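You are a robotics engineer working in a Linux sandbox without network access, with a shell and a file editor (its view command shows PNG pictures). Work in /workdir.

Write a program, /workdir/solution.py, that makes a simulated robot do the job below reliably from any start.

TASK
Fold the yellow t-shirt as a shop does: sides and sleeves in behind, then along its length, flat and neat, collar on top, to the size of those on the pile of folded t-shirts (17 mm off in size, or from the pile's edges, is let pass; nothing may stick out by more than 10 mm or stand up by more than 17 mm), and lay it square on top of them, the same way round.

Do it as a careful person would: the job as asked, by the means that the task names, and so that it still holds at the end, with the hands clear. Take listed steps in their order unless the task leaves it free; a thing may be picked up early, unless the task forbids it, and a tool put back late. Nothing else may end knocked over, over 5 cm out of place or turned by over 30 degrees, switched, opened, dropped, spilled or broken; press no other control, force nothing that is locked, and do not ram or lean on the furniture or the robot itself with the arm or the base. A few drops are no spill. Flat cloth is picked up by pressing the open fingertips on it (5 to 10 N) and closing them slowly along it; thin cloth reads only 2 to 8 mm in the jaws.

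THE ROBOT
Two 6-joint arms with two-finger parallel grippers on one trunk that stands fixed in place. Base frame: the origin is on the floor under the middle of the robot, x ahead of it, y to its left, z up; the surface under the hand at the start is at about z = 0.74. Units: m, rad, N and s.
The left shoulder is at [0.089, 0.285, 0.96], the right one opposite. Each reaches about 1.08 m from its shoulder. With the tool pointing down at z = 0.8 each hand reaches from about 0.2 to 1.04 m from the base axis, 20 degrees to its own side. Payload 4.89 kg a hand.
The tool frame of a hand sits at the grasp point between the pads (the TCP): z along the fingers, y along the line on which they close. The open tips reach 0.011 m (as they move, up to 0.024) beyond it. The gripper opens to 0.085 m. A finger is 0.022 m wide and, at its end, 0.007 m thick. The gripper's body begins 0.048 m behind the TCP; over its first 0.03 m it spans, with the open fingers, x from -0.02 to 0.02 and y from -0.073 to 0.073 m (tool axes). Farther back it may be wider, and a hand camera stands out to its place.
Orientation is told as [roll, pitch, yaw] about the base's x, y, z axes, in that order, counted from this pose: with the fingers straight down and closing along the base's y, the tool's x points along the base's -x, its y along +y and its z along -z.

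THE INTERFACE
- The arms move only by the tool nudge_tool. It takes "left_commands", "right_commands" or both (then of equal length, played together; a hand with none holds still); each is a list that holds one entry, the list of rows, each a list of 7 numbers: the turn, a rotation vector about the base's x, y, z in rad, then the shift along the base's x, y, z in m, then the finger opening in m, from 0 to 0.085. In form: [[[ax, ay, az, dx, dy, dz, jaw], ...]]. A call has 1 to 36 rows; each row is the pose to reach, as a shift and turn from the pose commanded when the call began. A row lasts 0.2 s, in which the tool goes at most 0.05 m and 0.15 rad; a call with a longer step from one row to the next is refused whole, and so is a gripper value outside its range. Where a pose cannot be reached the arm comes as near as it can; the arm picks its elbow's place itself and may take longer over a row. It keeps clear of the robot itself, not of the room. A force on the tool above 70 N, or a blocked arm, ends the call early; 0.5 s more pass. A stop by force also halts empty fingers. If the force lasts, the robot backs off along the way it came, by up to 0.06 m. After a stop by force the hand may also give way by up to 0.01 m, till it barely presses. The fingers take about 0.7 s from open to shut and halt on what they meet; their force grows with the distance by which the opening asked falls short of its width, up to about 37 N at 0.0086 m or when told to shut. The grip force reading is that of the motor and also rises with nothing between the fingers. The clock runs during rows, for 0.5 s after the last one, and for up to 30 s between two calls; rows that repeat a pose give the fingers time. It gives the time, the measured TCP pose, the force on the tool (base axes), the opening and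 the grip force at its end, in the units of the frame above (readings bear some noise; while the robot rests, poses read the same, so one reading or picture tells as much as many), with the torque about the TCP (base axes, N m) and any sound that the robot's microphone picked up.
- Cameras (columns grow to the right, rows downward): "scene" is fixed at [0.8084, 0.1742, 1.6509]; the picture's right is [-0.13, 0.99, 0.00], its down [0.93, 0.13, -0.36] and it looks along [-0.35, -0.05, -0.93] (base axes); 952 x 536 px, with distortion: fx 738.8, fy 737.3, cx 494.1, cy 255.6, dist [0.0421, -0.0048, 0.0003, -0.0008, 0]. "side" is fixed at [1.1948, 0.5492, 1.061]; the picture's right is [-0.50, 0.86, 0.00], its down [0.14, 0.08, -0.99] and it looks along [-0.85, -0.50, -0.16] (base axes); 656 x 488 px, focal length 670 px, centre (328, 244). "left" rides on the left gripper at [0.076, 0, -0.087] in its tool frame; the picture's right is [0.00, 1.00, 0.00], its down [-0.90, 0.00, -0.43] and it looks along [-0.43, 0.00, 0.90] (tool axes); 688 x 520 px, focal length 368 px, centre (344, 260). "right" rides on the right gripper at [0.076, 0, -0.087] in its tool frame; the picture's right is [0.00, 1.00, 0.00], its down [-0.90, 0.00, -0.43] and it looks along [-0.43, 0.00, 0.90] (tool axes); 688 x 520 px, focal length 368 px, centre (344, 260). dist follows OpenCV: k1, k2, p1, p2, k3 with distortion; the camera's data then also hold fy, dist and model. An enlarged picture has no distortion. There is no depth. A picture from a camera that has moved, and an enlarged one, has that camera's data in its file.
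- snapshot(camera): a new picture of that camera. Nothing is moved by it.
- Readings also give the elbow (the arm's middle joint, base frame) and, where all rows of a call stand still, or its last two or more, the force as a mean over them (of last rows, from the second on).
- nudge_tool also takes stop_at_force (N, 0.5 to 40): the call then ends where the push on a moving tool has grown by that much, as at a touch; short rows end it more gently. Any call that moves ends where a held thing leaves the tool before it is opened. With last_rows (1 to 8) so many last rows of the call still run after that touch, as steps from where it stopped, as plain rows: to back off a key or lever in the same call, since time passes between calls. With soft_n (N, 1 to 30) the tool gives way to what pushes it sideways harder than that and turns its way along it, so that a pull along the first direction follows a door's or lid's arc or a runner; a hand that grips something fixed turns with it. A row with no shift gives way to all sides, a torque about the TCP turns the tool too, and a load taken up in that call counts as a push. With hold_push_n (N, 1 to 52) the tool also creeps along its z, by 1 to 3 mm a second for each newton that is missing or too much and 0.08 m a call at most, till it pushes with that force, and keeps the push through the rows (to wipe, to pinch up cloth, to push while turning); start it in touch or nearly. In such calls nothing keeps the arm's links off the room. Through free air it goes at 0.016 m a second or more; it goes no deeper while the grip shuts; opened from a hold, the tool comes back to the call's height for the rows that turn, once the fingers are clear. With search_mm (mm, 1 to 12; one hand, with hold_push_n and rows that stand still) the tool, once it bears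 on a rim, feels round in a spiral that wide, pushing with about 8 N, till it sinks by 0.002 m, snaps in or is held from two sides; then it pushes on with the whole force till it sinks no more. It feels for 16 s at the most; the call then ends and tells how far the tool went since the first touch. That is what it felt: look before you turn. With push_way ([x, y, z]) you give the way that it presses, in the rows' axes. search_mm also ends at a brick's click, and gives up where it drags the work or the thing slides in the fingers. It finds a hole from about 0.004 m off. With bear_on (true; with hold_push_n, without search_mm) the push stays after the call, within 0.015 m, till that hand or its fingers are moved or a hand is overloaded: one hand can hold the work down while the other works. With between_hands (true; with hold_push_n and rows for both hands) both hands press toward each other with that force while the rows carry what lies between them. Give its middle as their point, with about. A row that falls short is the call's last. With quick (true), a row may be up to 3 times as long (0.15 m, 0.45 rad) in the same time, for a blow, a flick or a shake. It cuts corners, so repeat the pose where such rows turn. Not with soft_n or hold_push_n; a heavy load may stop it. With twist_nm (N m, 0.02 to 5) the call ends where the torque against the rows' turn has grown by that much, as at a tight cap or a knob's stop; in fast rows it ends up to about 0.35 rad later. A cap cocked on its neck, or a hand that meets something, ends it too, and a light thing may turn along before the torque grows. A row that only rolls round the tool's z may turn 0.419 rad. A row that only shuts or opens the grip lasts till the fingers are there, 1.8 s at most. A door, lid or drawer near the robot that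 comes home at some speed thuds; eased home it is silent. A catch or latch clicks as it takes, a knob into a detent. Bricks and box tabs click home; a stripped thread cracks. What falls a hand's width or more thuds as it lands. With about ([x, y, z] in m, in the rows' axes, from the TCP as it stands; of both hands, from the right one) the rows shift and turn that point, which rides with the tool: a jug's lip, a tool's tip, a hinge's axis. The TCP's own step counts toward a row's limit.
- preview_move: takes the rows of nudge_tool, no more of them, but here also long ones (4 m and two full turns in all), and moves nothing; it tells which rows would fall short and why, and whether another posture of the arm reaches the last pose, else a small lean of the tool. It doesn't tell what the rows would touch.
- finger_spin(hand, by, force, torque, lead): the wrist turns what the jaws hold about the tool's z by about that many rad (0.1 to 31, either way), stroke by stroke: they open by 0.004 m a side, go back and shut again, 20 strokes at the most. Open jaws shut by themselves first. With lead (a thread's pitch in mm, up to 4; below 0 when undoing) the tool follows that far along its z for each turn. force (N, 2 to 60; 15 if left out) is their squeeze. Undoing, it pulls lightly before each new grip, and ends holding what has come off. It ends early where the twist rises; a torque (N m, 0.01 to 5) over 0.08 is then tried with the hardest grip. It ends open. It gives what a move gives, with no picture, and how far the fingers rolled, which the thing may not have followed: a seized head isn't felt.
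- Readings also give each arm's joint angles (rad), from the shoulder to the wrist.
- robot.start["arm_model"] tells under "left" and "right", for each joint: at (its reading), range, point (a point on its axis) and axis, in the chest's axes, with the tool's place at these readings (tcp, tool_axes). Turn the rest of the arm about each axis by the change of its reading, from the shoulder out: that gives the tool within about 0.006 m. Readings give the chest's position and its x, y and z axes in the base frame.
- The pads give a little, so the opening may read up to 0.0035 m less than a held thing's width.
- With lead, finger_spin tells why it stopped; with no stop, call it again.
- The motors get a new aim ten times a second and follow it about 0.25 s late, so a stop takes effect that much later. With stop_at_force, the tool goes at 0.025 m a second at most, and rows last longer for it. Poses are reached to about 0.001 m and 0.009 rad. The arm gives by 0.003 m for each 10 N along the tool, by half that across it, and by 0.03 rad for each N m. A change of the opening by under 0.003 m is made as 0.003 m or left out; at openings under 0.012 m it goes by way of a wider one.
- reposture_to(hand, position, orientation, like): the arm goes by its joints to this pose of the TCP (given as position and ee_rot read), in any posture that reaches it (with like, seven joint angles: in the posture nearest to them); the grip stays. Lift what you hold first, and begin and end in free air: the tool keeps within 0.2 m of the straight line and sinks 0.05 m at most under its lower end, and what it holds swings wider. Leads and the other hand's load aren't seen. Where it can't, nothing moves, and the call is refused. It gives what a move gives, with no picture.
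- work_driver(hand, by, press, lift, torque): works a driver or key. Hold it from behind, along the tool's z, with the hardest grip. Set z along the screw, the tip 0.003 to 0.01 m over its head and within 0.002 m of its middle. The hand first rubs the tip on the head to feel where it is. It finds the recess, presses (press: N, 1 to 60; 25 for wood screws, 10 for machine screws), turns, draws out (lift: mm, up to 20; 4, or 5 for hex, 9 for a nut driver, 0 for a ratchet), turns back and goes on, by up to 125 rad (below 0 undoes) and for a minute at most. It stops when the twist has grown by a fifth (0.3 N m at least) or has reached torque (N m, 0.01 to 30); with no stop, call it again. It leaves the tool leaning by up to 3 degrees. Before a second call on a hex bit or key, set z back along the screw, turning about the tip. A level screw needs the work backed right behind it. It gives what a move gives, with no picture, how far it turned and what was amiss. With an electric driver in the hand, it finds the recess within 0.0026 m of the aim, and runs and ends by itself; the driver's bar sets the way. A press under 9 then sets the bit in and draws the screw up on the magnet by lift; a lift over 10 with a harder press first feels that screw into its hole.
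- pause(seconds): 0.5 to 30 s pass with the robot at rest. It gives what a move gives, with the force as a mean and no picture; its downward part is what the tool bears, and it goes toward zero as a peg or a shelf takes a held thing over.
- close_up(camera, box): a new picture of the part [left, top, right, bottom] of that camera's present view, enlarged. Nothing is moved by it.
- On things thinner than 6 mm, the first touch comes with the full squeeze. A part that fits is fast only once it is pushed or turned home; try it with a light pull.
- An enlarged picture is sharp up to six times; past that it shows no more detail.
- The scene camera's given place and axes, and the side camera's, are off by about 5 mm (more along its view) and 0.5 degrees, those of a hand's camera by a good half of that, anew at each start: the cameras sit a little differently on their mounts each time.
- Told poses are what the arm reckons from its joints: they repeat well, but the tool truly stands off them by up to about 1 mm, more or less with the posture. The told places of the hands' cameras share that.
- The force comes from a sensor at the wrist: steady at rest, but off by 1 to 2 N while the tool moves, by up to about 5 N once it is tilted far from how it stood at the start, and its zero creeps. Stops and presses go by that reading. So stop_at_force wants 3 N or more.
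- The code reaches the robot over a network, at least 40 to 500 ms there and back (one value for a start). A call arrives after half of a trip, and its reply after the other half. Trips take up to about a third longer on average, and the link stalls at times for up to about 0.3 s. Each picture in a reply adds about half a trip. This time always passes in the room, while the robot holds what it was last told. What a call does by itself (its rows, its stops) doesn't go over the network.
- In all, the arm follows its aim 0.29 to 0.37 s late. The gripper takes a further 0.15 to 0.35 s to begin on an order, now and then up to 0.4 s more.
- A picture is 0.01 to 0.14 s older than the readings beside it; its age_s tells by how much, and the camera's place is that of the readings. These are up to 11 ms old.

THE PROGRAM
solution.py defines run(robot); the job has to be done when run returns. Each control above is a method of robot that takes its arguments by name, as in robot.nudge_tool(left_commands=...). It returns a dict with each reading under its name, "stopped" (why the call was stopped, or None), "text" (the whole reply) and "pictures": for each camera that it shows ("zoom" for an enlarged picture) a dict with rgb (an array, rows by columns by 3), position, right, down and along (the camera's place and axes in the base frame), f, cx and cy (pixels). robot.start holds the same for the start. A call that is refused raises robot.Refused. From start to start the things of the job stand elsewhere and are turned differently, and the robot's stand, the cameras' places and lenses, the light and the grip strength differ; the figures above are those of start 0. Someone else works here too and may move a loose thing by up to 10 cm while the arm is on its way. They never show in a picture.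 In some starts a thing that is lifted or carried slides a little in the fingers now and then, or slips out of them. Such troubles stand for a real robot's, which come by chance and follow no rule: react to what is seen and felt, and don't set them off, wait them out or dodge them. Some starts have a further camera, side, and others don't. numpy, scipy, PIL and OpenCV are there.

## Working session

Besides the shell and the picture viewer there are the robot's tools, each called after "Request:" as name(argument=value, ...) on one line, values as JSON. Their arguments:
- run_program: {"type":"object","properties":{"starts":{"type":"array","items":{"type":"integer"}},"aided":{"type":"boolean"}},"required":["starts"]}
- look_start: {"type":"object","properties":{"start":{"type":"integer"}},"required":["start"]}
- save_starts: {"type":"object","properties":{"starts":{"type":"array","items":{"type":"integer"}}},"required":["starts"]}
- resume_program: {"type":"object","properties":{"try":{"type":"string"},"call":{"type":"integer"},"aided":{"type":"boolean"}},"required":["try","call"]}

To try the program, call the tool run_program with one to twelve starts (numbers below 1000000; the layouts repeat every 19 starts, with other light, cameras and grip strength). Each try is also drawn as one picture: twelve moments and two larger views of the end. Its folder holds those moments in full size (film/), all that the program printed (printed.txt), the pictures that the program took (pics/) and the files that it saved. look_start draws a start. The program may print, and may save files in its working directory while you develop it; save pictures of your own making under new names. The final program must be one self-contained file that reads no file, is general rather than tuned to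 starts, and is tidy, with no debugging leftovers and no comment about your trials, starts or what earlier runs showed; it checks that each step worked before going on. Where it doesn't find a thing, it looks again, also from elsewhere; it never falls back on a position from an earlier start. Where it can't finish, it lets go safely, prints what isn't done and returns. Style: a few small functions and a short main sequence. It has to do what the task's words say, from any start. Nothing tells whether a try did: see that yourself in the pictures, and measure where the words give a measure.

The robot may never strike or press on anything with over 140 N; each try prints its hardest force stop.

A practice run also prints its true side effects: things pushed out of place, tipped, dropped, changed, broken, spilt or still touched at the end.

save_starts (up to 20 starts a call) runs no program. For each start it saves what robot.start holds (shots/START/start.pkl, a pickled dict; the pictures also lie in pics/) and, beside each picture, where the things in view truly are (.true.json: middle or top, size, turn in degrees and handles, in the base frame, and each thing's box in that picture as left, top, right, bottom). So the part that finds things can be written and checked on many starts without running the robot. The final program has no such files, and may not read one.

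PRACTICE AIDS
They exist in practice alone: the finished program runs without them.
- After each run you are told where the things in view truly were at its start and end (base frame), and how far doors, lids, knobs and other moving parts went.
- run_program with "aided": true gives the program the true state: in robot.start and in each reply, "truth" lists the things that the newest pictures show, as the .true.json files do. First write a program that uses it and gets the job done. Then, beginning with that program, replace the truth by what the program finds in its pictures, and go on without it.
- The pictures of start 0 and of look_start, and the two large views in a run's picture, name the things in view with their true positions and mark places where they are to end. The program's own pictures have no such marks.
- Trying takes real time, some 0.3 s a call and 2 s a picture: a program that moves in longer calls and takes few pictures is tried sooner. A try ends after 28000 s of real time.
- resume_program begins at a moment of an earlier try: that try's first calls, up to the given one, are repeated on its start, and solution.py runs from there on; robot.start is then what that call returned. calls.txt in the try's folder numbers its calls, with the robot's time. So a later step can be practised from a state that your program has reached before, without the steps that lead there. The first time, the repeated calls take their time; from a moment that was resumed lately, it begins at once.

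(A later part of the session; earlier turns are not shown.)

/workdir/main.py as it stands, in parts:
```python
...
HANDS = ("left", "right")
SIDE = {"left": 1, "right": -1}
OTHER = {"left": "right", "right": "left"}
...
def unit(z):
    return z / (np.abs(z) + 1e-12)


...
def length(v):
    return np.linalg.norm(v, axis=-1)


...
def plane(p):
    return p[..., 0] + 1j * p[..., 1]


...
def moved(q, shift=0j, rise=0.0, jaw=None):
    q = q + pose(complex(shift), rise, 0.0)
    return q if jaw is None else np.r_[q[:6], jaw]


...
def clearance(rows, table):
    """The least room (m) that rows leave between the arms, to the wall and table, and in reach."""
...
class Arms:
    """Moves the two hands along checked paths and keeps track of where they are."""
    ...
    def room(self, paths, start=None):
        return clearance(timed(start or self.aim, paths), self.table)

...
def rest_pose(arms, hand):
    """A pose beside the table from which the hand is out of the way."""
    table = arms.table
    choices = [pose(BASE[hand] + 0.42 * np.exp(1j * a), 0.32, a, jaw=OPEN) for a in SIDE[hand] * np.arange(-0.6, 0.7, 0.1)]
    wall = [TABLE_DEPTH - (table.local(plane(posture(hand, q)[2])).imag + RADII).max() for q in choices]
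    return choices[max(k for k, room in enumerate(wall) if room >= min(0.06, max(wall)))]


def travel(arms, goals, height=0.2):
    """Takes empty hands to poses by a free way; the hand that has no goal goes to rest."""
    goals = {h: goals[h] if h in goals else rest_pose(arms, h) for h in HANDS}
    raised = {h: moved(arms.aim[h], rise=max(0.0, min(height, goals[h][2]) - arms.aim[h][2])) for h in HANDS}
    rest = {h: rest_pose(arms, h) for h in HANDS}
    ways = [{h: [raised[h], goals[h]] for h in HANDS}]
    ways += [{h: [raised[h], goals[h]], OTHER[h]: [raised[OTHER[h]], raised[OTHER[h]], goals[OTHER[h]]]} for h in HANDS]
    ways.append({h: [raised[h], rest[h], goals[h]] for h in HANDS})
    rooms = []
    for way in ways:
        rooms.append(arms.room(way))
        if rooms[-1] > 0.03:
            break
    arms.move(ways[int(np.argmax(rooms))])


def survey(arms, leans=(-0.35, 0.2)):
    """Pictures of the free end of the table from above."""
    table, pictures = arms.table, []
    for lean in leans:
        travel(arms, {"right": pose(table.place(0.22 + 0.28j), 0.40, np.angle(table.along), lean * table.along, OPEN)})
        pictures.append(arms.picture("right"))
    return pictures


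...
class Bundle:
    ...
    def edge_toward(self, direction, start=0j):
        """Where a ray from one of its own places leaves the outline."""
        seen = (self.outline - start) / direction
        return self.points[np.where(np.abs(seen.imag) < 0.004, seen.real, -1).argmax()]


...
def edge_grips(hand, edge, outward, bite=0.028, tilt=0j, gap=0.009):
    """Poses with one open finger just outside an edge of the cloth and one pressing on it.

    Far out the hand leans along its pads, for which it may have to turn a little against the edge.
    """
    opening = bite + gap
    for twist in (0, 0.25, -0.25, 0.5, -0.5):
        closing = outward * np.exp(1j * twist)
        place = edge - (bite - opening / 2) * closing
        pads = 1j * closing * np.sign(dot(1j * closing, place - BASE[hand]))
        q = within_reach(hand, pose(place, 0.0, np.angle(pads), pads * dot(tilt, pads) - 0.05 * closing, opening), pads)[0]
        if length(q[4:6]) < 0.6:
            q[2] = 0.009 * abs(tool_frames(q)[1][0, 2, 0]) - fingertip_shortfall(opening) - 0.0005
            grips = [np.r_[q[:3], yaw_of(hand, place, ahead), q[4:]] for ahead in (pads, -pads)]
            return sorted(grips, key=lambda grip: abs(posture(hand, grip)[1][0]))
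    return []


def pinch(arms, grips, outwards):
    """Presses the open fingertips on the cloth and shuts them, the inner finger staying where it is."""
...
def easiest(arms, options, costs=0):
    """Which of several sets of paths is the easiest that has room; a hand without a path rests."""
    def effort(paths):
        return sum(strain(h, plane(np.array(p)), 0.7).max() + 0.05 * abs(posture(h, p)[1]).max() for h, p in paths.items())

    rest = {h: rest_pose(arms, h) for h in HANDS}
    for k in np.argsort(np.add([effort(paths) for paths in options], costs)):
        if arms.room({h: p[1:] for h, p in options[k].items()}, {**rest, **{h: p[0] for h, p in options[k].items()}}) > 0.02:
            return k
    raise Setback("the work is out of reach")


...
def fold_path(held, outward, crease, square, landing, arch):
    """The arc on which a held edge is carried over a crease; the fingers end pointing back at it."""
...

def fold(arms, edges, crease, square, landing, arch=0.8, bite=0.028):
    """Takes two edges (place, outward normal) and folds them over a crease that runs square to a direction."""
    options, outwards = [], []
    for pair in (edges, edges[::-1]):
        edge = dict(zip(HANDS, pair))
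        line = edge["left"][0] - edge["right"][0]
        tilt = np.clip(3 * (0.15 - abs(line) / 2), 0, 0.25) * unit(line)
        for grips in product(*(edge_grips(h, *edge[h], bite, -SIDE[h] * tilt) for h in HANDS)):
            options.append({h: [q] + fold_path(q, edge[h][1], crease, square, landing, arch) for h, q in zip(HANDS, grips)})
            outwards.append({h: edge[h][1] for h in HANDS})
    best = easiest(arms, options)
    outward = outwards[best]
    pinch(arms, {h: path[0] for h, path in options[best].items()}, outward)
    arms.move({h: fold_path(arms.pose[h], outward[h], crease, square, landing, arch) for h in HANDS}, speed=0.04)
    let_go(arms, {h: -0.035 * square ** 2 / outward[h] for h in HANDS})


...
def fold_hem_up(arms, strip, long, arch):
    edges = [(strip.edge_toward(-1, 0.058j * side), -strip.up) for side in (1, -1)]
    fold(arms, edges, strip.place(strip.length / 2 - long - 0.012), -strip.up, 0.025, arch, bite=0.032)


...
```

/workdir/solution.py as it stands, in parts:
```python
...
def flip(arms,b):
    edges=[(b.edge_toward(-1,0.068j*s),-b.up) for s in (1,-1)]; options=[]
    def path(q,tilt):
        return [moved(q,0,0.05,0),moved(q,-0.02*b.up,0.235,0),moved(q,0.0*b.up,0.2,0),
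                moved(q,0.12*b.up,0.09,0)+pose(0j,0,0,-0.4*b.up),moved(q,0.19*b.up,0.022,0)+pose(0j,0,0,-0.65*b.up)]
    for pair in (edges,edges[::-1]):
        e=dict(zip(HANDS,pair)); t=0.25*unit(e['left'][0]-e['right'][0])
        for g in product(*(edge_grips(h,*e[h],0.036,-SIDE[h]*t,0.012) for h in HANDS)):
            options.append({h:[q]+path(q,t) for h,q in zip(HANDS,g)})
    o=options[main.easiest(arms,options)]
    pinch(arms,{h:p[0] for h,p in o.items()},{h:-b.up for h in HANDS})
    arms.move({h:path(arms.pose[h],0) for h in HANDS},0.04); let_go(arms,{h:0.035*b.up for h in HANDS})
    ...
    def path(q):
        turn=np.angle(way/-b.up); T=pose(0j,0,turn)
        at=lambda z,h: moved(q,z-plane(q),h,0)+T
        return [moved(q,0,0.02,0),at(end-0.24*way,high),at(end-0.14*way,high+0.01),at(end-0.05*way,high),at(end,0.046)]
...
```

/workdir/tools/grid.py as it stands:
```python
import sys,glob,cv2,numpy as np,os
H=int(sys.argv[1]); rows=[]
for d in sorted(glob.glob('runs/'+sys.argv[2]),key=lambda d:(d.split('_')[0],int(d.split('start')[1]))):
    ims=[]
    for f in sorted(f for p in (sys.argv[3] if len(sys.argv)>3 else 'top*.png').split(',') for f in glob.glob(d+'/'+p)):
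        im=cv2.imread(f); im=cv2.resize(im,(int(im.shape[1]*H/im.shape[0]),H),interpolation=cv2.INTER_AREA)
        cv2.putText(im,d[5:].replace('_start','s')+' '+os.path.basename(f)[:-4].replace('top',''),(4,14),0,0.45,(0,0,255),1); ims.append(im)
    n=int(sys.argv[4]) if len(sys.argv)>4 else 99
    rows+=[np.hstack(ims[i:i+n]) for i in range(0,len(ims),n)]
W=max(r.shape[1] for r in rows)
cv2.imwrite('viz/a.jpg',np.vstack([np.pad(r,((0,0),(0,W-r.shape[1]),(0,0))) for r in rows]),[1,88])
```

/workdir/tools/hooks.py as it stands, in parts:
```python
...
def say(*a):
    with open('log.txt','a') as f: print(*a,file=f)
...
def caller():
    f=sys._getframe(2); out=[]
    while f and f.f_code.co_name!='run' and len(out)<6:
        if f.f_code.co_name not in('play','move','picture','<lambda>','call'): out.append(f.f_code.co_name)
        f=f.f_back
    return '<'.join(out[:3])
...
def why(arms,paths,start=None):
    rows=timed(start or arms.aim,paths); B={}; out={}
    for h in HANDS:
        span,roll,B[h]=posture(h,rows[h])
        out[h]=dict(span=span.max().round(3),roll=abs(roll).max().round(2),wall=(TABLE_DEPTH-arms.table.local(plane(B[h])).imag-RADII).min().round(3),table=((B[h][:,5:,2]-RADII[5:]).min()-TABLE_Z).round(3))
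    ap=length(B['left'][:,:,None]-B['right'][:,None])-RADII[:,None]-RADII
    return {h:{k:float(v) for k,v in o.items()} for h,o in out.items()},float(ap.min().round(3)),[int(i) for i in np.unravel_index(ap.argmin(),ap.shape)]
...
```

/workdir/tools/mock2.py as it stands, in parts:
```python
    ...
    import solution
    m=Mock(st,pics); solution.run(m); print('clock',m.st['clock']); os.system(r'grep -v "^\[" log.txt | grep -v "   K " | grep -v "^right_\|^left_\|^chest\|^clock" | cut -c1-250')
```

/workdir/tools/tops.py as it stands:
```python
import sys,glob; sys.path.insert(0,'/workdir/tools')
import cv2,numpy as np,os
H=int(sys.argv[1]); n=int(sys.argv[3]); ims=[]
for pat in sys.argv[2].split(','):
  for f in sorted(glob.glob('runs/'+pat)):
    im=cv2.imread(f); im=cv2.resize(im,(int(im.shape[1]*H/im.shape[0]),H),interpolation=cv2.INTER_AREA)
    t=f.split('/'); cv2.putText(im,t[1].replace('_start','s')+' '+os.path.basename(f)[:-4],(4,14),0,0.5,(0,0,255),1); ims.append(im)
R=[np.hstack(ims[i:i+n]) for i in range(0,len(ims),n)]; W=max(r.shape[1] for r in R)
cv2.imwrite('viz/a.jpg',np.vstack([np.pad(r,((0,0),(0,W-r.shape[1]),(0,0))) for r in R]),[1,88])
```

```bash
cd /workdir; python3 - <<'E'
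s=open('main.py').read()
a=s.index('    options, outwards = [], []\n    for pair in (edges, edges[::-1]):'); b=s.index('    pinch(arms, {h: path[0] for h, path in options[best]')
s=s[:a]+'''    paths, outward = two_handed(arms, edges, bite, lambda q, outward: fold_path(q, outward, crease, square, landing, arch))
'''+s[b:]
s=s.replace("for h, path in options[best].items()}, outward)","for h, path in paths.items()}, outward)")
s=s.replace('def fold(arms, edges,','''def two_handed(arms, edges, bite, onward, gap=0.009):
    """The easiest grips on two edges (place, outward normal), each with the path that goes on from it."""
    options, outwards, costs = [], [], []
    for pair in (edges, edges[::-1]):
        edge = dict(zip(HANDS, pair))
        across = unit(edge["left"][0] - edge["right"][0])
        ways = [[(tilt, [q] + onward(q, edge[h][1])) for tilt in (0, 0.25, 0.45, 0.65)
                 for q in edge_grips(h, *edge[h], bite, -SIDE[h] * tilt * across, gap)] for h in HANDS]
        for left, right in product(*ways):
            options.append({"left": left[1], "right": right[1]})
            outwards.append({h: edge[h][1] for h in HANDS})
            costs.append(3 * (left[0] ** 2 + right[0] ** 2))
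    best = easiest(arms, options, costs)
    return options[best], outwards[best]


def fold(arms, edges,''')
s=s.replace("if length(q[4:6]) < 0.6:","if length(q[4:6]) < 0.7:")
open('main.py','w').write(s)
t=open('solution.py').read()
a=t.index("    for pair in (edges,edges[::-1]):"); b=t.index("    pinch(arms,{h:p[0] for h,p in o.items()}")
t=t[:a]+"    o,_=two_handed(arms,edges,0.036,path,0.012)\n"+t[b:]
t=t.replace("strip.edge_toward(-1, 0.058j","strip.edge_toward(-1, 0.062j")
open('solution.py','w').write(t)
E
sed -i 's/strip.edge_toward(-1, 0.058j/strip.edge_toward(-1, 0.063j/' main.py
for s in 0 19 1 14 15 38; do time python3 tools/mock2.py $s "018_start$s/pics/*right.png" | grep -v "SHIRT\|PLAN"; done 2>&1 | grep -v "^$\|user\|sys"
```

```text
begin Sat Dec 26 05:03:40 2026
   BUNDLE 0.412 x 0.258 extent [-0.222 -0.199  0.161]
SETBACK no room for a move clock: 0.0
clock 71.2
real	0m4.006s
begin Sat Dec 26 05:03:44 2026
   BUNDLE 0.421 x 0.256 extent [-0.225 -0.162  0.162]
   BUNDLE 0.424 x 0.211 extent [-0.225 -0.158  0.136]
   BUNDLE 0.239 x 0.197 extent [-0.124 -0.115  0.119]
   BUNDLE 0.231 x 0.176 extent [-0.127 -0.091  0.094]
clock 148.0
real	0m5.589s
begin Sat Dec 26 05:03:49 2026
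   BUNDLE 0.418 x 0.263 extent [-0.22  -0.158  0.154]
   BUNDLE 0.415 x 0.206 extent [-0.214 -0.134  0.151]
   BUNDLE 0.231 x 0.188 extent [-0.134 -0.122  0.109]
clock 129.8
real	0m4.415s
begin Sat Dec 26 05:03:54 2026
   BUNDLE 0.429 x 0.272 extent [-0.229 -0.186  0.149]
SETBACK no room for a move clock: 0.0
clock 70.8
real	0m3.879s
Traceback (most recent call last):
  File "/workdir/solution.py", line 38, in run
    fold_side(arms,shirt,side,top,hem); strip=see_bundle(arms,shirt.up)
                                              ~~~~~~~~~~^^^^^^^^^^^^^^^
  File "/workdir/main.py", line 472, in see_bundle
    return Bundle(*see_yellow(arms, height), up)
                   ~~~~~~~~~~^^^^^^^^^^^^^^
  File "/workdir/main.py", line 436, in see_yellow
    view = top_view(survey(arms), grid, height)
                    ~~~~~~^^^^^^
  File "/workdir/main.py", line 429, in survey
    travel(arms, {"right": pose(table.place(0.22 + 0.28j), 0.40, np.angle(table.along), lean * table.along, OPEN)})
    ~~~~~~^^^^^^^^^^^^^^^^^^^^^^^^^^^^^^^^^^^^^^^^^^^^^^^^^^^^^^^^^^^^^^^^^^^^^^^^^^^^^^^^^^^^^^^^^^^^^^^^^^^^^^^^^
  File "/workdir/main.py", line 422, in travel
    arms.move(ways[int(np.argmax(rooms))])
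    ~~~~~~~~~^^^^^^^^^^^^^^^^^^^^^^^^^^^^^
  File "/workdir/main.py", line 193, in move
    raise Setback("no room for a move")
main.Setback: no room for a move
During handling of the above exception, another exception occurred:
Traceback (most recent call last):
  File "/workdir/tools/mock2.py", line 34, in <module>
  File "/workdir/solution.py", line 50, in run
    see_shirt(arms)
    ~~~~~~~~~^^^^^^
  File "/workdir/main.py", line 444, in see_shirt
    return Shirt(*see_yellow(arms, 0.002))
                  ~~~~~~~~~~^^^^^^^^^^^^^
  File "/workdir/main.py", line 436, in see_yellow
    view = top_view(survey(arms), grid, height)
                    ~~~~~~^^^^^^
  File "/workdir/main.py", line 429, in survey
    travel(arms, {"right": pose(table.place(0.22 + 0.28j), 0.40, np.angle(table.along), lean * table.along, OPEN)})
    ~~~~~~^^^^^^^^^^^^^^^^^^^^^^^^^^^^^^^^^^^^^^^^^^^^^^^^^^^^^^^^^^^^^^^^^^^^^^^^^^^^^^^^^^^^^^^^^^^^^^^^^^^^^^^^^
  File "/workdir/main.py", line 422, in travel
    arms.move(ways[int(np.argmax(rooms))])
    ~~~~~~~~~^^^^^^^^^^^^^^^^^^^^^^^^^^^^^
  File "/workdir/main.py", line 193, in move
    raise Setback("no room for a move")
main.Setback: no room for a move
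real	0m4.311s
begin Sat Dec 26 05:04:02 2026
   BUNDLE 0.415 x 0.264 extent [-0.244 -0.182  0.166]
   BUNDLE 0.416 x 0.199 extent [-0.216 -0.123  0.146]
   BUNDLE 0.349 x 0.188 extent [-0.184 -0.104  0.103]
clock 146.8
real	0m5.596s
```

```bash
cd /workdir; cat >> tools/hooks.py <<'E'
_move=Arms.move
def move(s,paths,*a,**k):
    try: return _move(s,paths,*a,**k)
    except Setback as e:
        if 'no room' in str(e): say('   NOROOM',caller(),why(s,paths),'from',{h:s.aim[h].round(2).tolist() for h in HANDS},'now %.3f'%clearance(s.pose,s.table),'to',{h:p[-1].round(2).tolist() for h,p in paths.items()})
        raise
Arms.move=move
E
sed -i 's/cut -c1-250/cut -c1-600/' tools/mock2.py
for s in 0 14 15; do python3 tools/mock2.py $s "018_start$s/pics/*right.png" >/dev/null 2>&1; grep NOROOM /tmp/runs/999_start$s/log.txt | head -1;  grep "^\[" /tmp/runs/999_start$s/log.txt | tail -7 | cut -c1-200; done
```

```text
   NOROOM travel<pinch<fold ({'left': {'span': 0.735, 'roll': 1.31, 'wall': 0.277, 'table': 0.179}, 'right': {'span': 0.759, 'roll': 0.42, 'wall': 0.042, 'table': 0.188}}, -0.017, [19, 12, 21]) from {'left': [0.41, 0.66, 0.32, 0.6, 0.0, 0.0, 0.08], 'right': [0.63, -0.06, 0.4, 0.79, 0.14, 0.14, 0.08]} now 0.285 to {'left': [0.56, -0.24, 0.11, 0.47, 0.19, 0.15, 0.04], 'right': [0.82, -0.18, 0.11, -0.07, -0.24, 0.07, 0.04]}
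[36] snapshot {'camera': 'right'} survey<see_yellow<see_bundle
[37 t=68.2 w=3] travel<survey<see_yellow | l [0.4066, 0.6571, 1.0845] F[0.0, 0.0, 0.0] j0.085 | r [0.6216, -0.06, 1.164] F[0.0, 0.0, 0.0] j0.085 
[38] snapshot {'camera': 'right'} survey<see_yellow<see_bundle
[39 t=69.7 w=3] travel<survey<see_yellow | l [0.4066, 0.6571, 1.0845] F[0.0, 0.0, 0.0] j0.085 | r [0.6306, -0.0509, 1.1632] F[0.0, 0.0, 0.0] j0.085 
[40] snapshot {'camera': 'right'} survey<see_yellow<see_shirt
[41 t=71.2 w=4] travel<survey<see_yellow | l [0.4066, 0.6571, 1.0845] F[0.0, 0.0, 0.0] j0.085 | r [0.6216, -0.06, 1.164] F[0.0, 0.0, 0.0] j0.085 
[42] snapshot {'camera': 'right'} survey<see_yellow<see_shirt
   NOROOM travel<pinch<fold ({'left': {'span': 0.677, 'roll': 1.37, 'wall': 0.228, 'table': 0.193}, 'right': {'span': 0.78, 'roll': 0.31, 'wall': 0.047, 'table': 0.187}}, -0.009, [27, 8, 17]) from {'left': [0.41, 0.66, 0.32, 0.6, 0.0, 0.0, 0.08], 'right': [0.56, 0.02, 0.4, 0.78, 0.14, 0.14, 0.08]} now 0.260 to {'left': [0.54, -0.17, 0.11, 0.65, -0.03, 0.04, 0.04], 'right': [0.77, -0.06, 0.11, 0.49, -0.24, -0.07, 0.04]}
[36] snapshot {'camera': 'right'} survey<see_yellow<see_bundle
[37 t=67.8 w=3] travel<survey<see_yellow | l [0.4066, 0.6571, 1.0845] F[0.0, 0.0, 0.0] j0.085 | r [0.554, 0.02, 1.164] F[0.0, 0.0, 0.0] j0.085 
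[38] snapshot {'camera': 'right'} survey<see_yellow<see_bundle
[39 t=69.3 w=3] travel<survey<see_yellow | l [0.4066, 0.6571, 1.0845] F[0.0, 0.0, 0.0] j0.085 | r [0.5632, 0.0291, 1.1631] F[0.0, 0.0, 0.0] j0.085 
[40] snapshot {'camera': 'right'} survey<see_yellow<see_shirt
[41 t=70.8 w=3] travel<survey<see_yellow | l [0.4066, 0.6571, 1.0845] F[0.0, 0.0, 0.0] j0.085 | r [0.554, 0.02, 1.164] F[0.0, 0.0, 0.0] j0.085 
[42] snapshot {'camera': 'right'} survey<see_yellow<see_shirt
   NOROOM travel<survey<see_yellow ({'left': {'span': 0.723, 'roll': 0.32, 'wall': 0.254, 'table': 0.218}, 'right': {'span': 0.797, 'roll': 0.98, 'wall': 0.275, 'table': 0.208}}, -0.01, [3, 12, 6]) from {'left': [0.73, -0.11, 0.11, -0.92, 0.52, 0.34, 0.02], 'right': [0.5, 0.04, 0.11, -0.41, 0.46, 0.45, 0.02]} now 0.022 to {'left': [0.41, 0.66, 0.32, 0.6, 0.0, 0.0, 0.08], 'right': [0.63, -0.07, 0.4, 0.79, -0.25, -0.25, 0.08]}
[40] snapshot {'camera': 'right'} survey<see_yellow<see_shirt
[41 t=78.7 w=4] travel<pinch<fold | l [0.8203, 0.1057, 0.8727] F[0.0, 0.0, 0.0] j0.037 | r [0.5567, 0.1713, 0.8742] F[0.0, 0.0, 0.0] j0.037 
[42 t=80.4 w=4] pinch<fold<fold_side | l [0.8203, 0.1057, 0.7627] F[0.0, 0.0, 0.0] j0.037 | r [0.5567, 0.1713, 0.7642] F[0.0, 0.0, 0.0] j0.037 
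[43 t=82.3 w=4] pinch<fold<fold_side | l [0.8224, 0.0873, 0.764] F[0.0, 0.0, 0.0] j0.004 | r [0.5494, 0.1544, 0.7654] F[0.0, 0.0, 0.0] j0.004 
[44 t=84.8 w=4] fold<fold_side | l [0.7322, -0.1036, 0.7754] F[0.0, 0.0, 0.0] j0.004 | r [0.5023, 0.0441, 0.7772] F[0.0, 0.0, 0.0] j0.004 
[45 t=85.7 w=4] let_go<fold<fold_side | l [0.7322, -0.1036, 0.7812] F[0.0, 0.0, 0.0] j0.02 | r [0.5023, 0.0441, 0.7828] F[0.0, 0.0, 0.0] j0.02 
[46 t=87.2 w=4] let_go<fold<fold_side | l [0.7155, -0.1163, 0.8712] F[0.0, 0.0, 0.0] j0.02 | r [0.494, 0.0248, 0.8728] F[0.0, 0.0, 0.0] j0.02 
```

```bash
cd /workdir; python3 - <<'E'
s=open('main.py').read()
a=s.index('def travel('); b=s.index('def survey(')
s=s[:a]+'''def detours(start, goals, rest):
    """Ways for both hands from start to goals, from plain ones to ever more devious ones."""
    yield {h: [start[h], goals[h]] for h in HANDS}
    for h in HANDS:
        yield {h: [start[h], goals[h]], OTHER[h]: [start[OTHER[h]], start[OTHER[h]], goals[OTHER[h]]]}
    yield {h: [start[h], rest[h], goals[h]] for h in HANDS}
    chance = np.random.default_rng(0)
    for _ in range(150):
        way = {}
        for h in HANDS:
            aside = [moved(q, 0.08 * (unit(plane(q) - plane(ends[OTHER[h]])) + complex(*chance.normal(size=2))), chance.uniform(0, 0.12))
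                     for q, ends in ((start[h], start), (goals[h], goals))]
            way[h] = [aside[0], (*aside, rest[h])[chance.integers(3)], aside[1], goals[h]]
        yield way


def travel(arms, goals, height=0.2):
    """Takes empty hands to poses by a free way; the hand that has no goal goes to rest."""
    rest = {h: rest_pose(arms, h) for h in HANDS}
    goals = {**rest, **goals}
    raised = {h: moved(arms.aim[h], rise=max(0.0, min(height, goals[h][2]) - arms.aim[h][2])) for h in HANDS}
    enough = min(0.035, clearance(arms.pose, arms.table), arms.room({h: [goals[h]] for h in HANDS}, goals)) - 0.005
    tried = []
    for way in detours(raised, goals, rest):
        tried.append((arms.room(way), way))
        if tried[-1][0] > enough:
            break
    arms.move(max(tried, key=lambda t: t[0])[1])


'''+s[b:]
s=s.replace("costs.append(3 * (left[0] ** 2 + right[0] ** 2))","costs.append(3 * (left[0] ** 2 + right[0] ** 2) + (np.angle(across / 1j) / 1.3) ** 4)")
open('main.py','w').write(s)
E
for s in 0 19 1 14 15 38; do time python3 tools/mock2.py $s "018_start$s/pics/*right.png" | grep -v "SHIRT\|PLAN"; done 2>&1 | grep -v "^$\|user\|sys"
```

```text
begin Sat Dec 26 05:04:52 2026
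   BUNDLE 0.412 x 0.258 extent [-0.222 -0.199  0.161]
   NOROOM travel<pinch<fold ({'left': {'span': 0.735, 'roll': 1.31, 'wall': 0.277, 'table': 0.179}, 'right': {'span': 0.759, 'roll': 0.42, 'wall': 0.042, 'table': 0.188}}, -0.017, [19, 12, 21]) from {'left': [0.41, 0.66, 0.32, 0.6, 0.0, 0.0, 0.08], 'right': [0.63, -0.06, 0.4, 0.79, 0.14, 0.14, 0.08]} now 0.285 to {'left': [0.56, -0.24, 0.11, 0.47, 0.19, 0.15, 0.04], 'right': [0.82, -0.18, 0.11, -0.07, -0.24, 0.07, 0.04]}
SETBACK no room for a move clock: 0.0
clock 70.2
real	0m4.712s
begin Sat Dec 26 05:04:57 2026
   BUNDLE 0.421 x 0.256 extent [-0.225 -0.162  0.162]
   BUNDLE 0.424 x 0.211 extent [-0.225 -0.158  0.136]
   BUNDLE 0.239 x 0.197 extent [-0.124 -0.115  0.119]
   BUNDLE 0.231 x 0.176 extent [-0.127 -0.091  0.094]
clock 141.4
real	0m6.152s
begin Sat Dec 26 05:05:03 2026
   BUNDLE 0.418 x 0.263 extent [-0.22  -0.158  0.154]
   BUNDLE 0.415 x 0.206 extent [-0.214 -0.134  0.151]
   BUNDLE 0.231 x 0.188 extent [-0.134 -0.122  0.109]
clock 127.0
real	0m4.553s
begin Sat Dec 26 05:05:08 2026
   BUNDLE 0.429 x 0.272 extent [-0.229 -0.186  0.149]
   BUNDLE 0.427 x 0.217 extent [-0.226 -0.161  0.133]
   BUNDLE 0.237 x 0.196 extent [-0.123 -0.107  0.107]
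   BUNDLE 0.237 x 0.175 extent [-0.13 -0.09  0.09]
clock 137.2
real	0m5.275s
begin Sat Dec 26 05:05:13 2026
   BUNDLE 0.423 x 0.277 extent [-0.23  -0.179  0.161]
   BUNDLE 0.424 x 0.196 extent [-0.218 -0.162  0.136]
   BUNDLE 0.222 x 0.185 extent [-0.127 -0.108  0.109]
clock 147.8
real	0m6.270s
begin Sat Dec 26 05:05:19 2026
   BUNDLE 0.415 x 0.264 extent [-0.244 -0.182  0.166]
   BUNDLE 0.416 x 0.199 extent [-0.216 -0.123  0.146]
   BUNDLE 0.349 x 0.188 extent [-0.184 -0.104  0.103]
clock 146.8
real	0m6.057s
```

```bash
cd /workdir; python3 - <<'E'
s=open('main.py').read()
s=s.replace('''        if arms.room({h: p[1:] for h, p in options[k].items()}, {**rest, **{h: p[0] for h, p in options[k].items()}}) > 0.02:
''','''        above = {h: moved(p[0], rise=0.11) for h, p in options[k].items()}
        if arms.room({h: p + [moved(p[-1], rise=0.09)] for h, p in options[k].items()}, {**rest, **above}) > 0.02:
''')
open('main.py','w').write(s)
E
for s in 0 19 1 14 15 38; do time python3 tools/mock2.py $s "018_start$s/pics/*right.png" | grep -v "SHIRT\|PLAN\|BUNDLE"; done 2>&1 | grep -v "^$\|user\|sys"
```

```text
begin Sat Dec 26 05:05:36 2026
clock 124.2
real	0m4.948s
begin Sat Dec 26 05:05:41 2026
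clock 141.4
real	0m5.651s
begin Sat Dec 26 05:05:46 2026
clock 127.0
real	0m3.686s
begin Sat Dec 26 05:05:50 2026
clock 137.2
real	0m4.212s
begin Sat Dec 26 05:05:54 2026
clock 147.8
real	0m5.389s
begin Sat Dec 26 05:06:00 2026
clock 146.8
real	0m5.059s
```

Request:
run_program(starts=[0,19,38,1,14,15], aided=true)

```text
start 0: the program ran to its end; ended at 138 s after 52 calls; force stops 0; side effects: none; picture: runs/019_start0/film.png
truly, at the start (base frame, m): yellow t-shirt middle [0.686, 0.063, 0.766], its own corners (two of the hem, then the upper outer ends) [[0.696, 0.046, 0.741], [0.706, 0.113, 0.741], [0.712, 0.154, 0.745], [0.691, -0.036, 0.741]], the middle of its top edge [0.759, 0.152, 0.741], 24% lying open; folded blue t-shirt middle [0.931, 0.26, 0.771], turned -137.0 degrees
truly, at the end (base frame, m): yellow t-shirt middle [0.676, 0.008, 0.744], its own corners (two of the hem, then the upper outer ends) [[0.553, -0.212, 0.742], [0.443, 0.038, 0.742], [0.655, 0.263, 0.75], [0.849, -0.16, 0.756]], the middle of its top edge [0.83, 0.084, 0.757], 89% lying open

start 19: the program ran to its end; ended at 168 s after 82 calls; force stops 0; side effects: none; picture: runs/019_start19/film.png
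truly, at the start (base frame, m): yellow t-shirt middle [0.686, 0.063, 0.766], its own corners (two of the hem, then the upper outer ends) [[0.696, 0.046, 0.741], [0.706, 0.113, 0.741], [0.712, 0.154, 0.745], [0.691, -0.036, 0.741]], the middle of its top edge [0.759, 0.152, 0.741], 24% lying open; folded blue t-shirt middle [0.931, 0.26, 0.771], turned -137.0 degrees; folded green t-shirt middle [0.939, 0.254, 0.75], turned -140.0 degrees
truly, at the end (base frame, m): yellow t-shirt middle [0.905, 0.242, 0.778], its own corners (two of the hem, then the upper outer ends) [[0.92, 0.181, 0.749], [0.861, 0.254, 0.756], [0.86, 0.195, 0.757], [0.899, 0.194, 0.741]], the middle of its top edge [0.807, 0.179, 0.743], 30% lying open; folded green t-shirt middle [0.969, 0.283, 0.75], turned -142.0 degrees; folded blue t-shirt middle [0.987, 0.313, 0.771], turned -138.0 degrees; cotton reel middle [1.025, 0.522, 0.758], turned 45.0 degrees; needle case middle [1.093, 0.47, 0.768], turned 45.0 degrees; plastic bobbin middle [0.977, 0.574, 0.746], turned 45.0 degrees; cotton reel middle [1.066, 0.563, 0.758], turned 45.0 degrees; plastic bobbin middle [1.017, 0.614, 0.746], turned 45.0 degrees; brass thimble middle [1.128, 0.519, 0.751], turned 45.0 degrees; felt pincushion middle [1.192, 0.442, 0.758], turned -149.0 degrees; cotton reel middle [1.103, 0.609, 0.758], turned 45.0 degrees

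start 38: the program ran to its end; ended at 230 s after 96 calls; force stops 0; side effects: none; picture: runs/019_start38/film.png
truly, at the start (base frame, m): yellow t-shirt middle [0.686, 0.063, 0.766], its own corners (two of the hem, then the upper outer ends) [[0.696, 0.046, 0.741], [0.706, 0.113, 0.741], [0.712, 0.154, 0.745], [0.691, -0.036, 0.741]], the middle of its top edge [0.759, 0.152, 0.741], 24% lying open; folded blue t-shirt middle [0.931, 0.26, 0.771], turned -137.0 degrees
truly, at the end (base frame, m): yellow t-shirt middle [0.91, 0.248, 0.781], its own corners (two of the hem, then the upper outer ends) [[0.904, 0.254, 0.794], [0.871, 0.278, 0.787], [0.861, 0.234, 0.763], [0.993, 0.114, 0.741]], the middle of its top edge [0.823, 0.209, 0.742], 32% lying open; folded green t-shirt middle [0.962, 0.274, 0.75], turned -143.0 degrees; folded blue t-shirt middle [0.987, 0.305, 0.771], turned -145.0 degrees; cotton reel middle [1.025, 0.522, 0.758], turned 45.0 degrees; needle case middle [1.093, 0.47, 0.768], turned 45.0 degrees; plastic bobbin middle [0.977, 0.574, 0.746], turned 45.0 degrees; brass thimble middle [1.128, 0.519, 0.751], turned 45.0 degrees; felt pincushion middle [1.192, 0.442, 0.758], turned -149.0 degrees

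start 1: the program ran to its end; ended at 151 s after 72 calls; force stops 0; side effects: none; picture: runs/019_start1/film.png
truly, at the start (base frame, m): yellow t-shirt middle [0.739, 0.079, 0.766], its own corners (two of the hem, then the upper outer ends) [[0.742, 0.06, 0.741], [0.776, 0.118, 0.741], [0.797, 0.155, 0.745], [0.707, -0.015, 0.741]], the middle of its top edge [0.839, 0.135, 0.741], 24% lying open; folded blue t-shirt middle [0.946, 0.327, 0.771], turned -128.0 degrees
truly, at the end (base frame, m): yellow t-shirt middle [0.927, 0.309, 0.777], its own corners (two of the hem, then the upper outer ends) [[0.919, 0.25, 0.748], [0.871, 0.301, 0.766], [0.929, 0.314, 0.796], [0.876, 0.284, 0.762]], the middle of its top edge [0.851, 0.258, 0.742], 25% lying open; folded green t-shirt middle [1.002, 0.365, 0.75], turned -133.0 degrees; folded blue t-shirt middle [1.013, 0.391, 0.771], turned -132.0 degrees; cotton reel middle [1.06, 0.487, 0.758], turned 45.0 degrees; plastic bobbin middle [1.013, 0.539, 0.746], turned 45.0 degrees; needle case middle [1.128, 0.435, 0.768], turned 45.0 degrees; cotton reel middle [1.101, 0.528, 0.758], turned 45.0 degrees; plastic bobbin middle [1.052, 0.578, 0.746], turned 45.0 degrees; brass thimble middle [1.163, 0.484, 0.751], turned 45.0 degrees; plastic bobbin middle [1.088, 0.621, 0.746], turned 45.0 degrees; cotton reel middle [1.138, 0.573, 0.758], turned 45.0 degrees; felt pincushion middle [1.227, 0.406, 0.758], turned -149.0 degrees

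start 14: the program ran to its end; ended at 176 s after 79 calls; force stops 0; side effects: none; picture: runs/019_start14/film.png
truly, at the start (base frame, m): yellow t-shirt middle [0.572, 0.233, 0.766], its own corners (two of the hem, then the upper outer ends) [[0.582, 0.217, 0.741], [0.589, 0.284, 0.741], [0.592, 0.326, 0.745], [0.582, 0.134, 0.741]], the middle of its top edge [0.64, 0.326, 0.741], 24% lying open; folded blue t-shirt middle [0.863, 0.312, 0.771], turned -148.0 degrees
truly, at the end (base frame, m): yellow t-shirt middle [0.709, 0.138, 0.756], its own corners (two of the hem, then the upper outer ends) [[0.716, 0.08, 0.748], [0.652, 0.174, 0.742], [0.674, 0.106, 0.741], [0.649, 0.096, 0.743]], the middle of its top edge [0.592, 0.069, 0.742], 34% lying open

start 15: the program ran to its end; ended at 160 s after 72 calls; force stops 0; side effects: none; picture: runs/019_start15/film.png
truly, at the start (base frame, m): yellow t-shirt middle [0.617, 0.132, 0.766], its own corners (two of the hem, then the upper outer ends) [[0.622, 0.114, 0.741], [0.649, 0.176, 0.741], [0.665, 0.214, 0.745], [0.597, 0.035, 0.741]], the middle of its top edge [0.71, 0.2, 0.741], 24% lying open; folded blue t-shirt middle [0.882, 0.325, 0.771], turned -151.0 degrees; folded green t-shirt middle [0.889, 0.318, 0.75], turned -153.0 degrees
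truly, at the end (base frame, m): yellow t-shirt middle [0.866, 0.31, 0.788], its own corners (two of the hem, then the upper outer ends) [[0.84, 0.24, 0.773], [0.8, 0.284, 0.758], [0.849, 0.326, 0.803], [0.869, 0.268, 0.797]], the middle of its top edge [0.811, 0.255, 0.75], 24% lying open; folded blue t-shirt middle [0.914, 0.354, 0.771], turned -150.0 degrees; folded green t-shirt middle [0.907, 0.335, 0.75], turned -153.0 degrees; cotton reel middle [1.025, 0.522, 0.758], turned 45.0 degrees; plastic bobbin middle [0.977, 0.574, 0.746], turned 45.0 degrees; needle case middle [1.093, 0.47, 0.768], turned 45.0 degrees; cotton reel middle [1.066, 0.563, 0.758], turned 45.0 degrees; plastic bobbin middle [1.017, 0.614, 0.746], turned 45.0 degrees; brass thimble middle [1.128, 0.519, 0.751], turned 45.0 degrees; cotton reel middle [1.103, 0.609, 0.758], turned 45.0 degrees; plastic bobbin middle [1.053, 0.657, 0.746], turned 45.0 degrees; felt pincushion middle [1.192, 0.442, 0.758], turned -149.0 degrees
```

```bash
cd /workdir; python3 tools/grid.py 300 '019_*' 'top0[3-9]*.png,top1*.png' 12; grep "SETBACK\|BUNDLE\|NOROOM" runs/019_*/log.txt | cut -c1-220
```

```text
runs/019_start1/log.txt:   BUNDLE 0.411 x 0.256 extent [-0.236 -0.174  0.153]
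runs/019_start1/log.txt:   BUNDLE 0.420 x 0.200 extent [-0.22  -0.106  0.102]
runs/019_start1/log.txt:   BUNDLE 0.230 x 0.202 extent [-0.116 -0.103  0.105]
runs/019_start14/log.txt:   BUNDLE 0.411 x 0.260 extent [-0.236 -0.181  0.162]
runs/019_start14/log.txt:   BUNDLE 0.422 x 0.197 extent [-0.218 -0.102  0.105]
runs/019_start14/log.txt:   BUNDLE 0.240 x 0.197 extent [-0.123 -0.102  0.106]
runs/019_start14/log.txt:   BUNDLE 0.263 x 0.198 extent [-0.136 -0.113  0.109]
runs/019_start14/log.txt:SETBACK a pinch came up empty clock: 169.4
runs/019_start15/log.txt:   BUNDLE 0.417 x 0.257 extent [-0.238 -0.174  0.161]
runs/019_start15/log.txt:   BUNDLE 0.429 x 0.200 extent [-0.221 -0.109  0.105]
runs/019_start15/log.txt:   BUNDLE 0.211 x 0.204 extent [-0.106 -0.104  0.105]
runs/019_start19/log.txt:   BUNDLE 0.419 x 0.253 extent [-0.227 -0.156  0.151]
runs/019_start19/log.txt:   BUNDLE 0.427 x 0.188 extent [-0.22 -0.1   0.11]
runs/019_start19/log.txt:   BUNDLE 0.238 x 0.191 extent [-0.123 -0.103  0.106]
runs/019_start19/log.txt:   BUNDLE 0.247 x 0.193 extent [-0.127 -0.111  0.101]
runs/019_start38/log.txt:   BUNDLE 0.408 x 0.261 extent [-0.227 -0.167  0.171]
runs/019_start38/log.txt:   BUNDLE 0.420 x 0.195 extent [-0.212 -0.118  0.107]
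runs/019_start38/log.txt:   BUNDLE 0.241 x 0.216 extent [-0.134 -0.123  0.146]
```

View /workdir/viz/a.jpg

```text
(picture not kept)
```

```bash
cd /workdir
python3 tools/tops.py 520 '019_start15/top05*,019_start15/top06*,019_start1/top05*,019_start1/top06*,019_start15/top07*,019_start1/top07*,019_start15/top08*,019_start19/top09*' 2; python3 - <<'E'
import cv2,glob,numpy as np
L=lambda p,H:(lambda im:cv2.resize(im,(im.shape[1]*H//im.shape[0],H),interpolation=cv2.INTER_CUBIC))(cv2.imread(glob.glob('/workdir/runs/'+p)[0]))
R=[np.hstack([L(p,480) for p in ('019_start15/top05*','019_start15/top06*','019_start1/top05*','019_start1/top06*')]),np.hstack([L(p,470) for p in ('019_start15/top07*','019_start1/top07*')]),np.hstack([L(p,470) for p in ('019_start15/top08*','019_start19/top09*')])]
W=max(r.shape[1] for r in R); cv2.imwrite('/workdir/viz/a.jpg',np.vstack([np.pad(r,((0,0),(0,W-r.shape[1]),(0,0))) for r in R]))
E
grep -A1 "snapshot" runs/019_start15/log.txt | grep "   K" | tail -7 | cut -c1-250; grep "drag" runs/019_start15/log.txt | cut -c1-150
```

```text
      K [[0.54, -0.161, 0.764], [0.484, -0.109, 0.756], [0.711, 0.045, 0.745], [0.753, 0.019, 0.752]] n [0.829, 0.079, 0.742] top 0.78 open 0.54 size None
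      K [[0.54, -0.161, 0.764], [0.484, -0.109, 0.756], [0.711, 0.045, 0.745], [0.753, 0.019, 0.752]] n [0.829, 0.079, 0.742] top 0.78 open 0.54 size None
      K [[0.511, -0.179, 0.758], [0.463, -0.13, 0.75], [0.522, -0.093, 0.766], [0.546, -0.153, 0.751]] n [0.46, -0.172, 0.745] top 0.777 open 0.28 size None
      K [[0.511, -0.179, 0.758], [0.463, -0.13, 0.75], [0.522, -0.093, 0.766], [0.546, -0.153, 0.751]] n [0.46, -0.172, 0.745] top 0.777 open 0.28 size None
      K [[0.511, -0.179, 0.758], [0.463, -0.13, 0.75], [0.522, -0.093, 0.766], [0.546, -0.153, 0.751]] n [0.46, -0.172, 0.745] top 0.777 open 0.28 size None
      K [[0.84, 0.24, 0.773], [0.8, 0.284, 0.758], [0.849, 0.326, 0.803], [0.869, 0.268, 0.797]] n [0.811, 0.255, 0.75] top 0.815 open 0.24 size None
      K [[0.84, 0.24, 0.773], [0.8, 0.284, 0.758], [0.849, 0.326, 0.803], [0.869, 0.268, 0.797]] n [0.811, 0.255, 0.75] top 0.815 open 0.24 size None
[61 t=141.5 w=1017] travel<pinch<drag | l [0.611, -0.0628, 0.8711] F[-0.5, 0.3, 0.0] j0.0485 | r [0.4073, -0.6562, 1.0851] F[-0.2, -0.1, 0.1] j0.0852 
[62 t=143.3 w=1032] pinch<drag | l [0.6115, -0.0631, 0.7638] F[-1.4, 1.5, 6.8] j0.0491 
[63 t=145.3 w=1068] pinch<drag | l [0.5928, -0.0764, 0.7677] F[1.8, 2.4, 8.4] j0.0065 
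[64 t=150.0 w=1133] drag | l [0.827, 0.2694, 0.8341] F[-0.9, 0.2, -0.4] j0.0044 
[65] close_up {'camera': 'side', 'box': [25, 275, 383, 454]} _side_pic<side_pic<drag
[66 t=152.1 w=1182] drag | l [0.9258, 0.3688, 0.8106] F[-1.6, -0.4, 3.8] j0.0044 
[67 t=153.5 w=1204] let_go<drag | l [0.9256, 0.3689, 0.8105] F[-0.6, 0.9, 0.7] j0.0196 
[68 t=154.9 w=1232] let_go<drag | l [0.9342, 0.377, 0.9004] F[-0.2, 0.5, -0.1] j0.0196 
```

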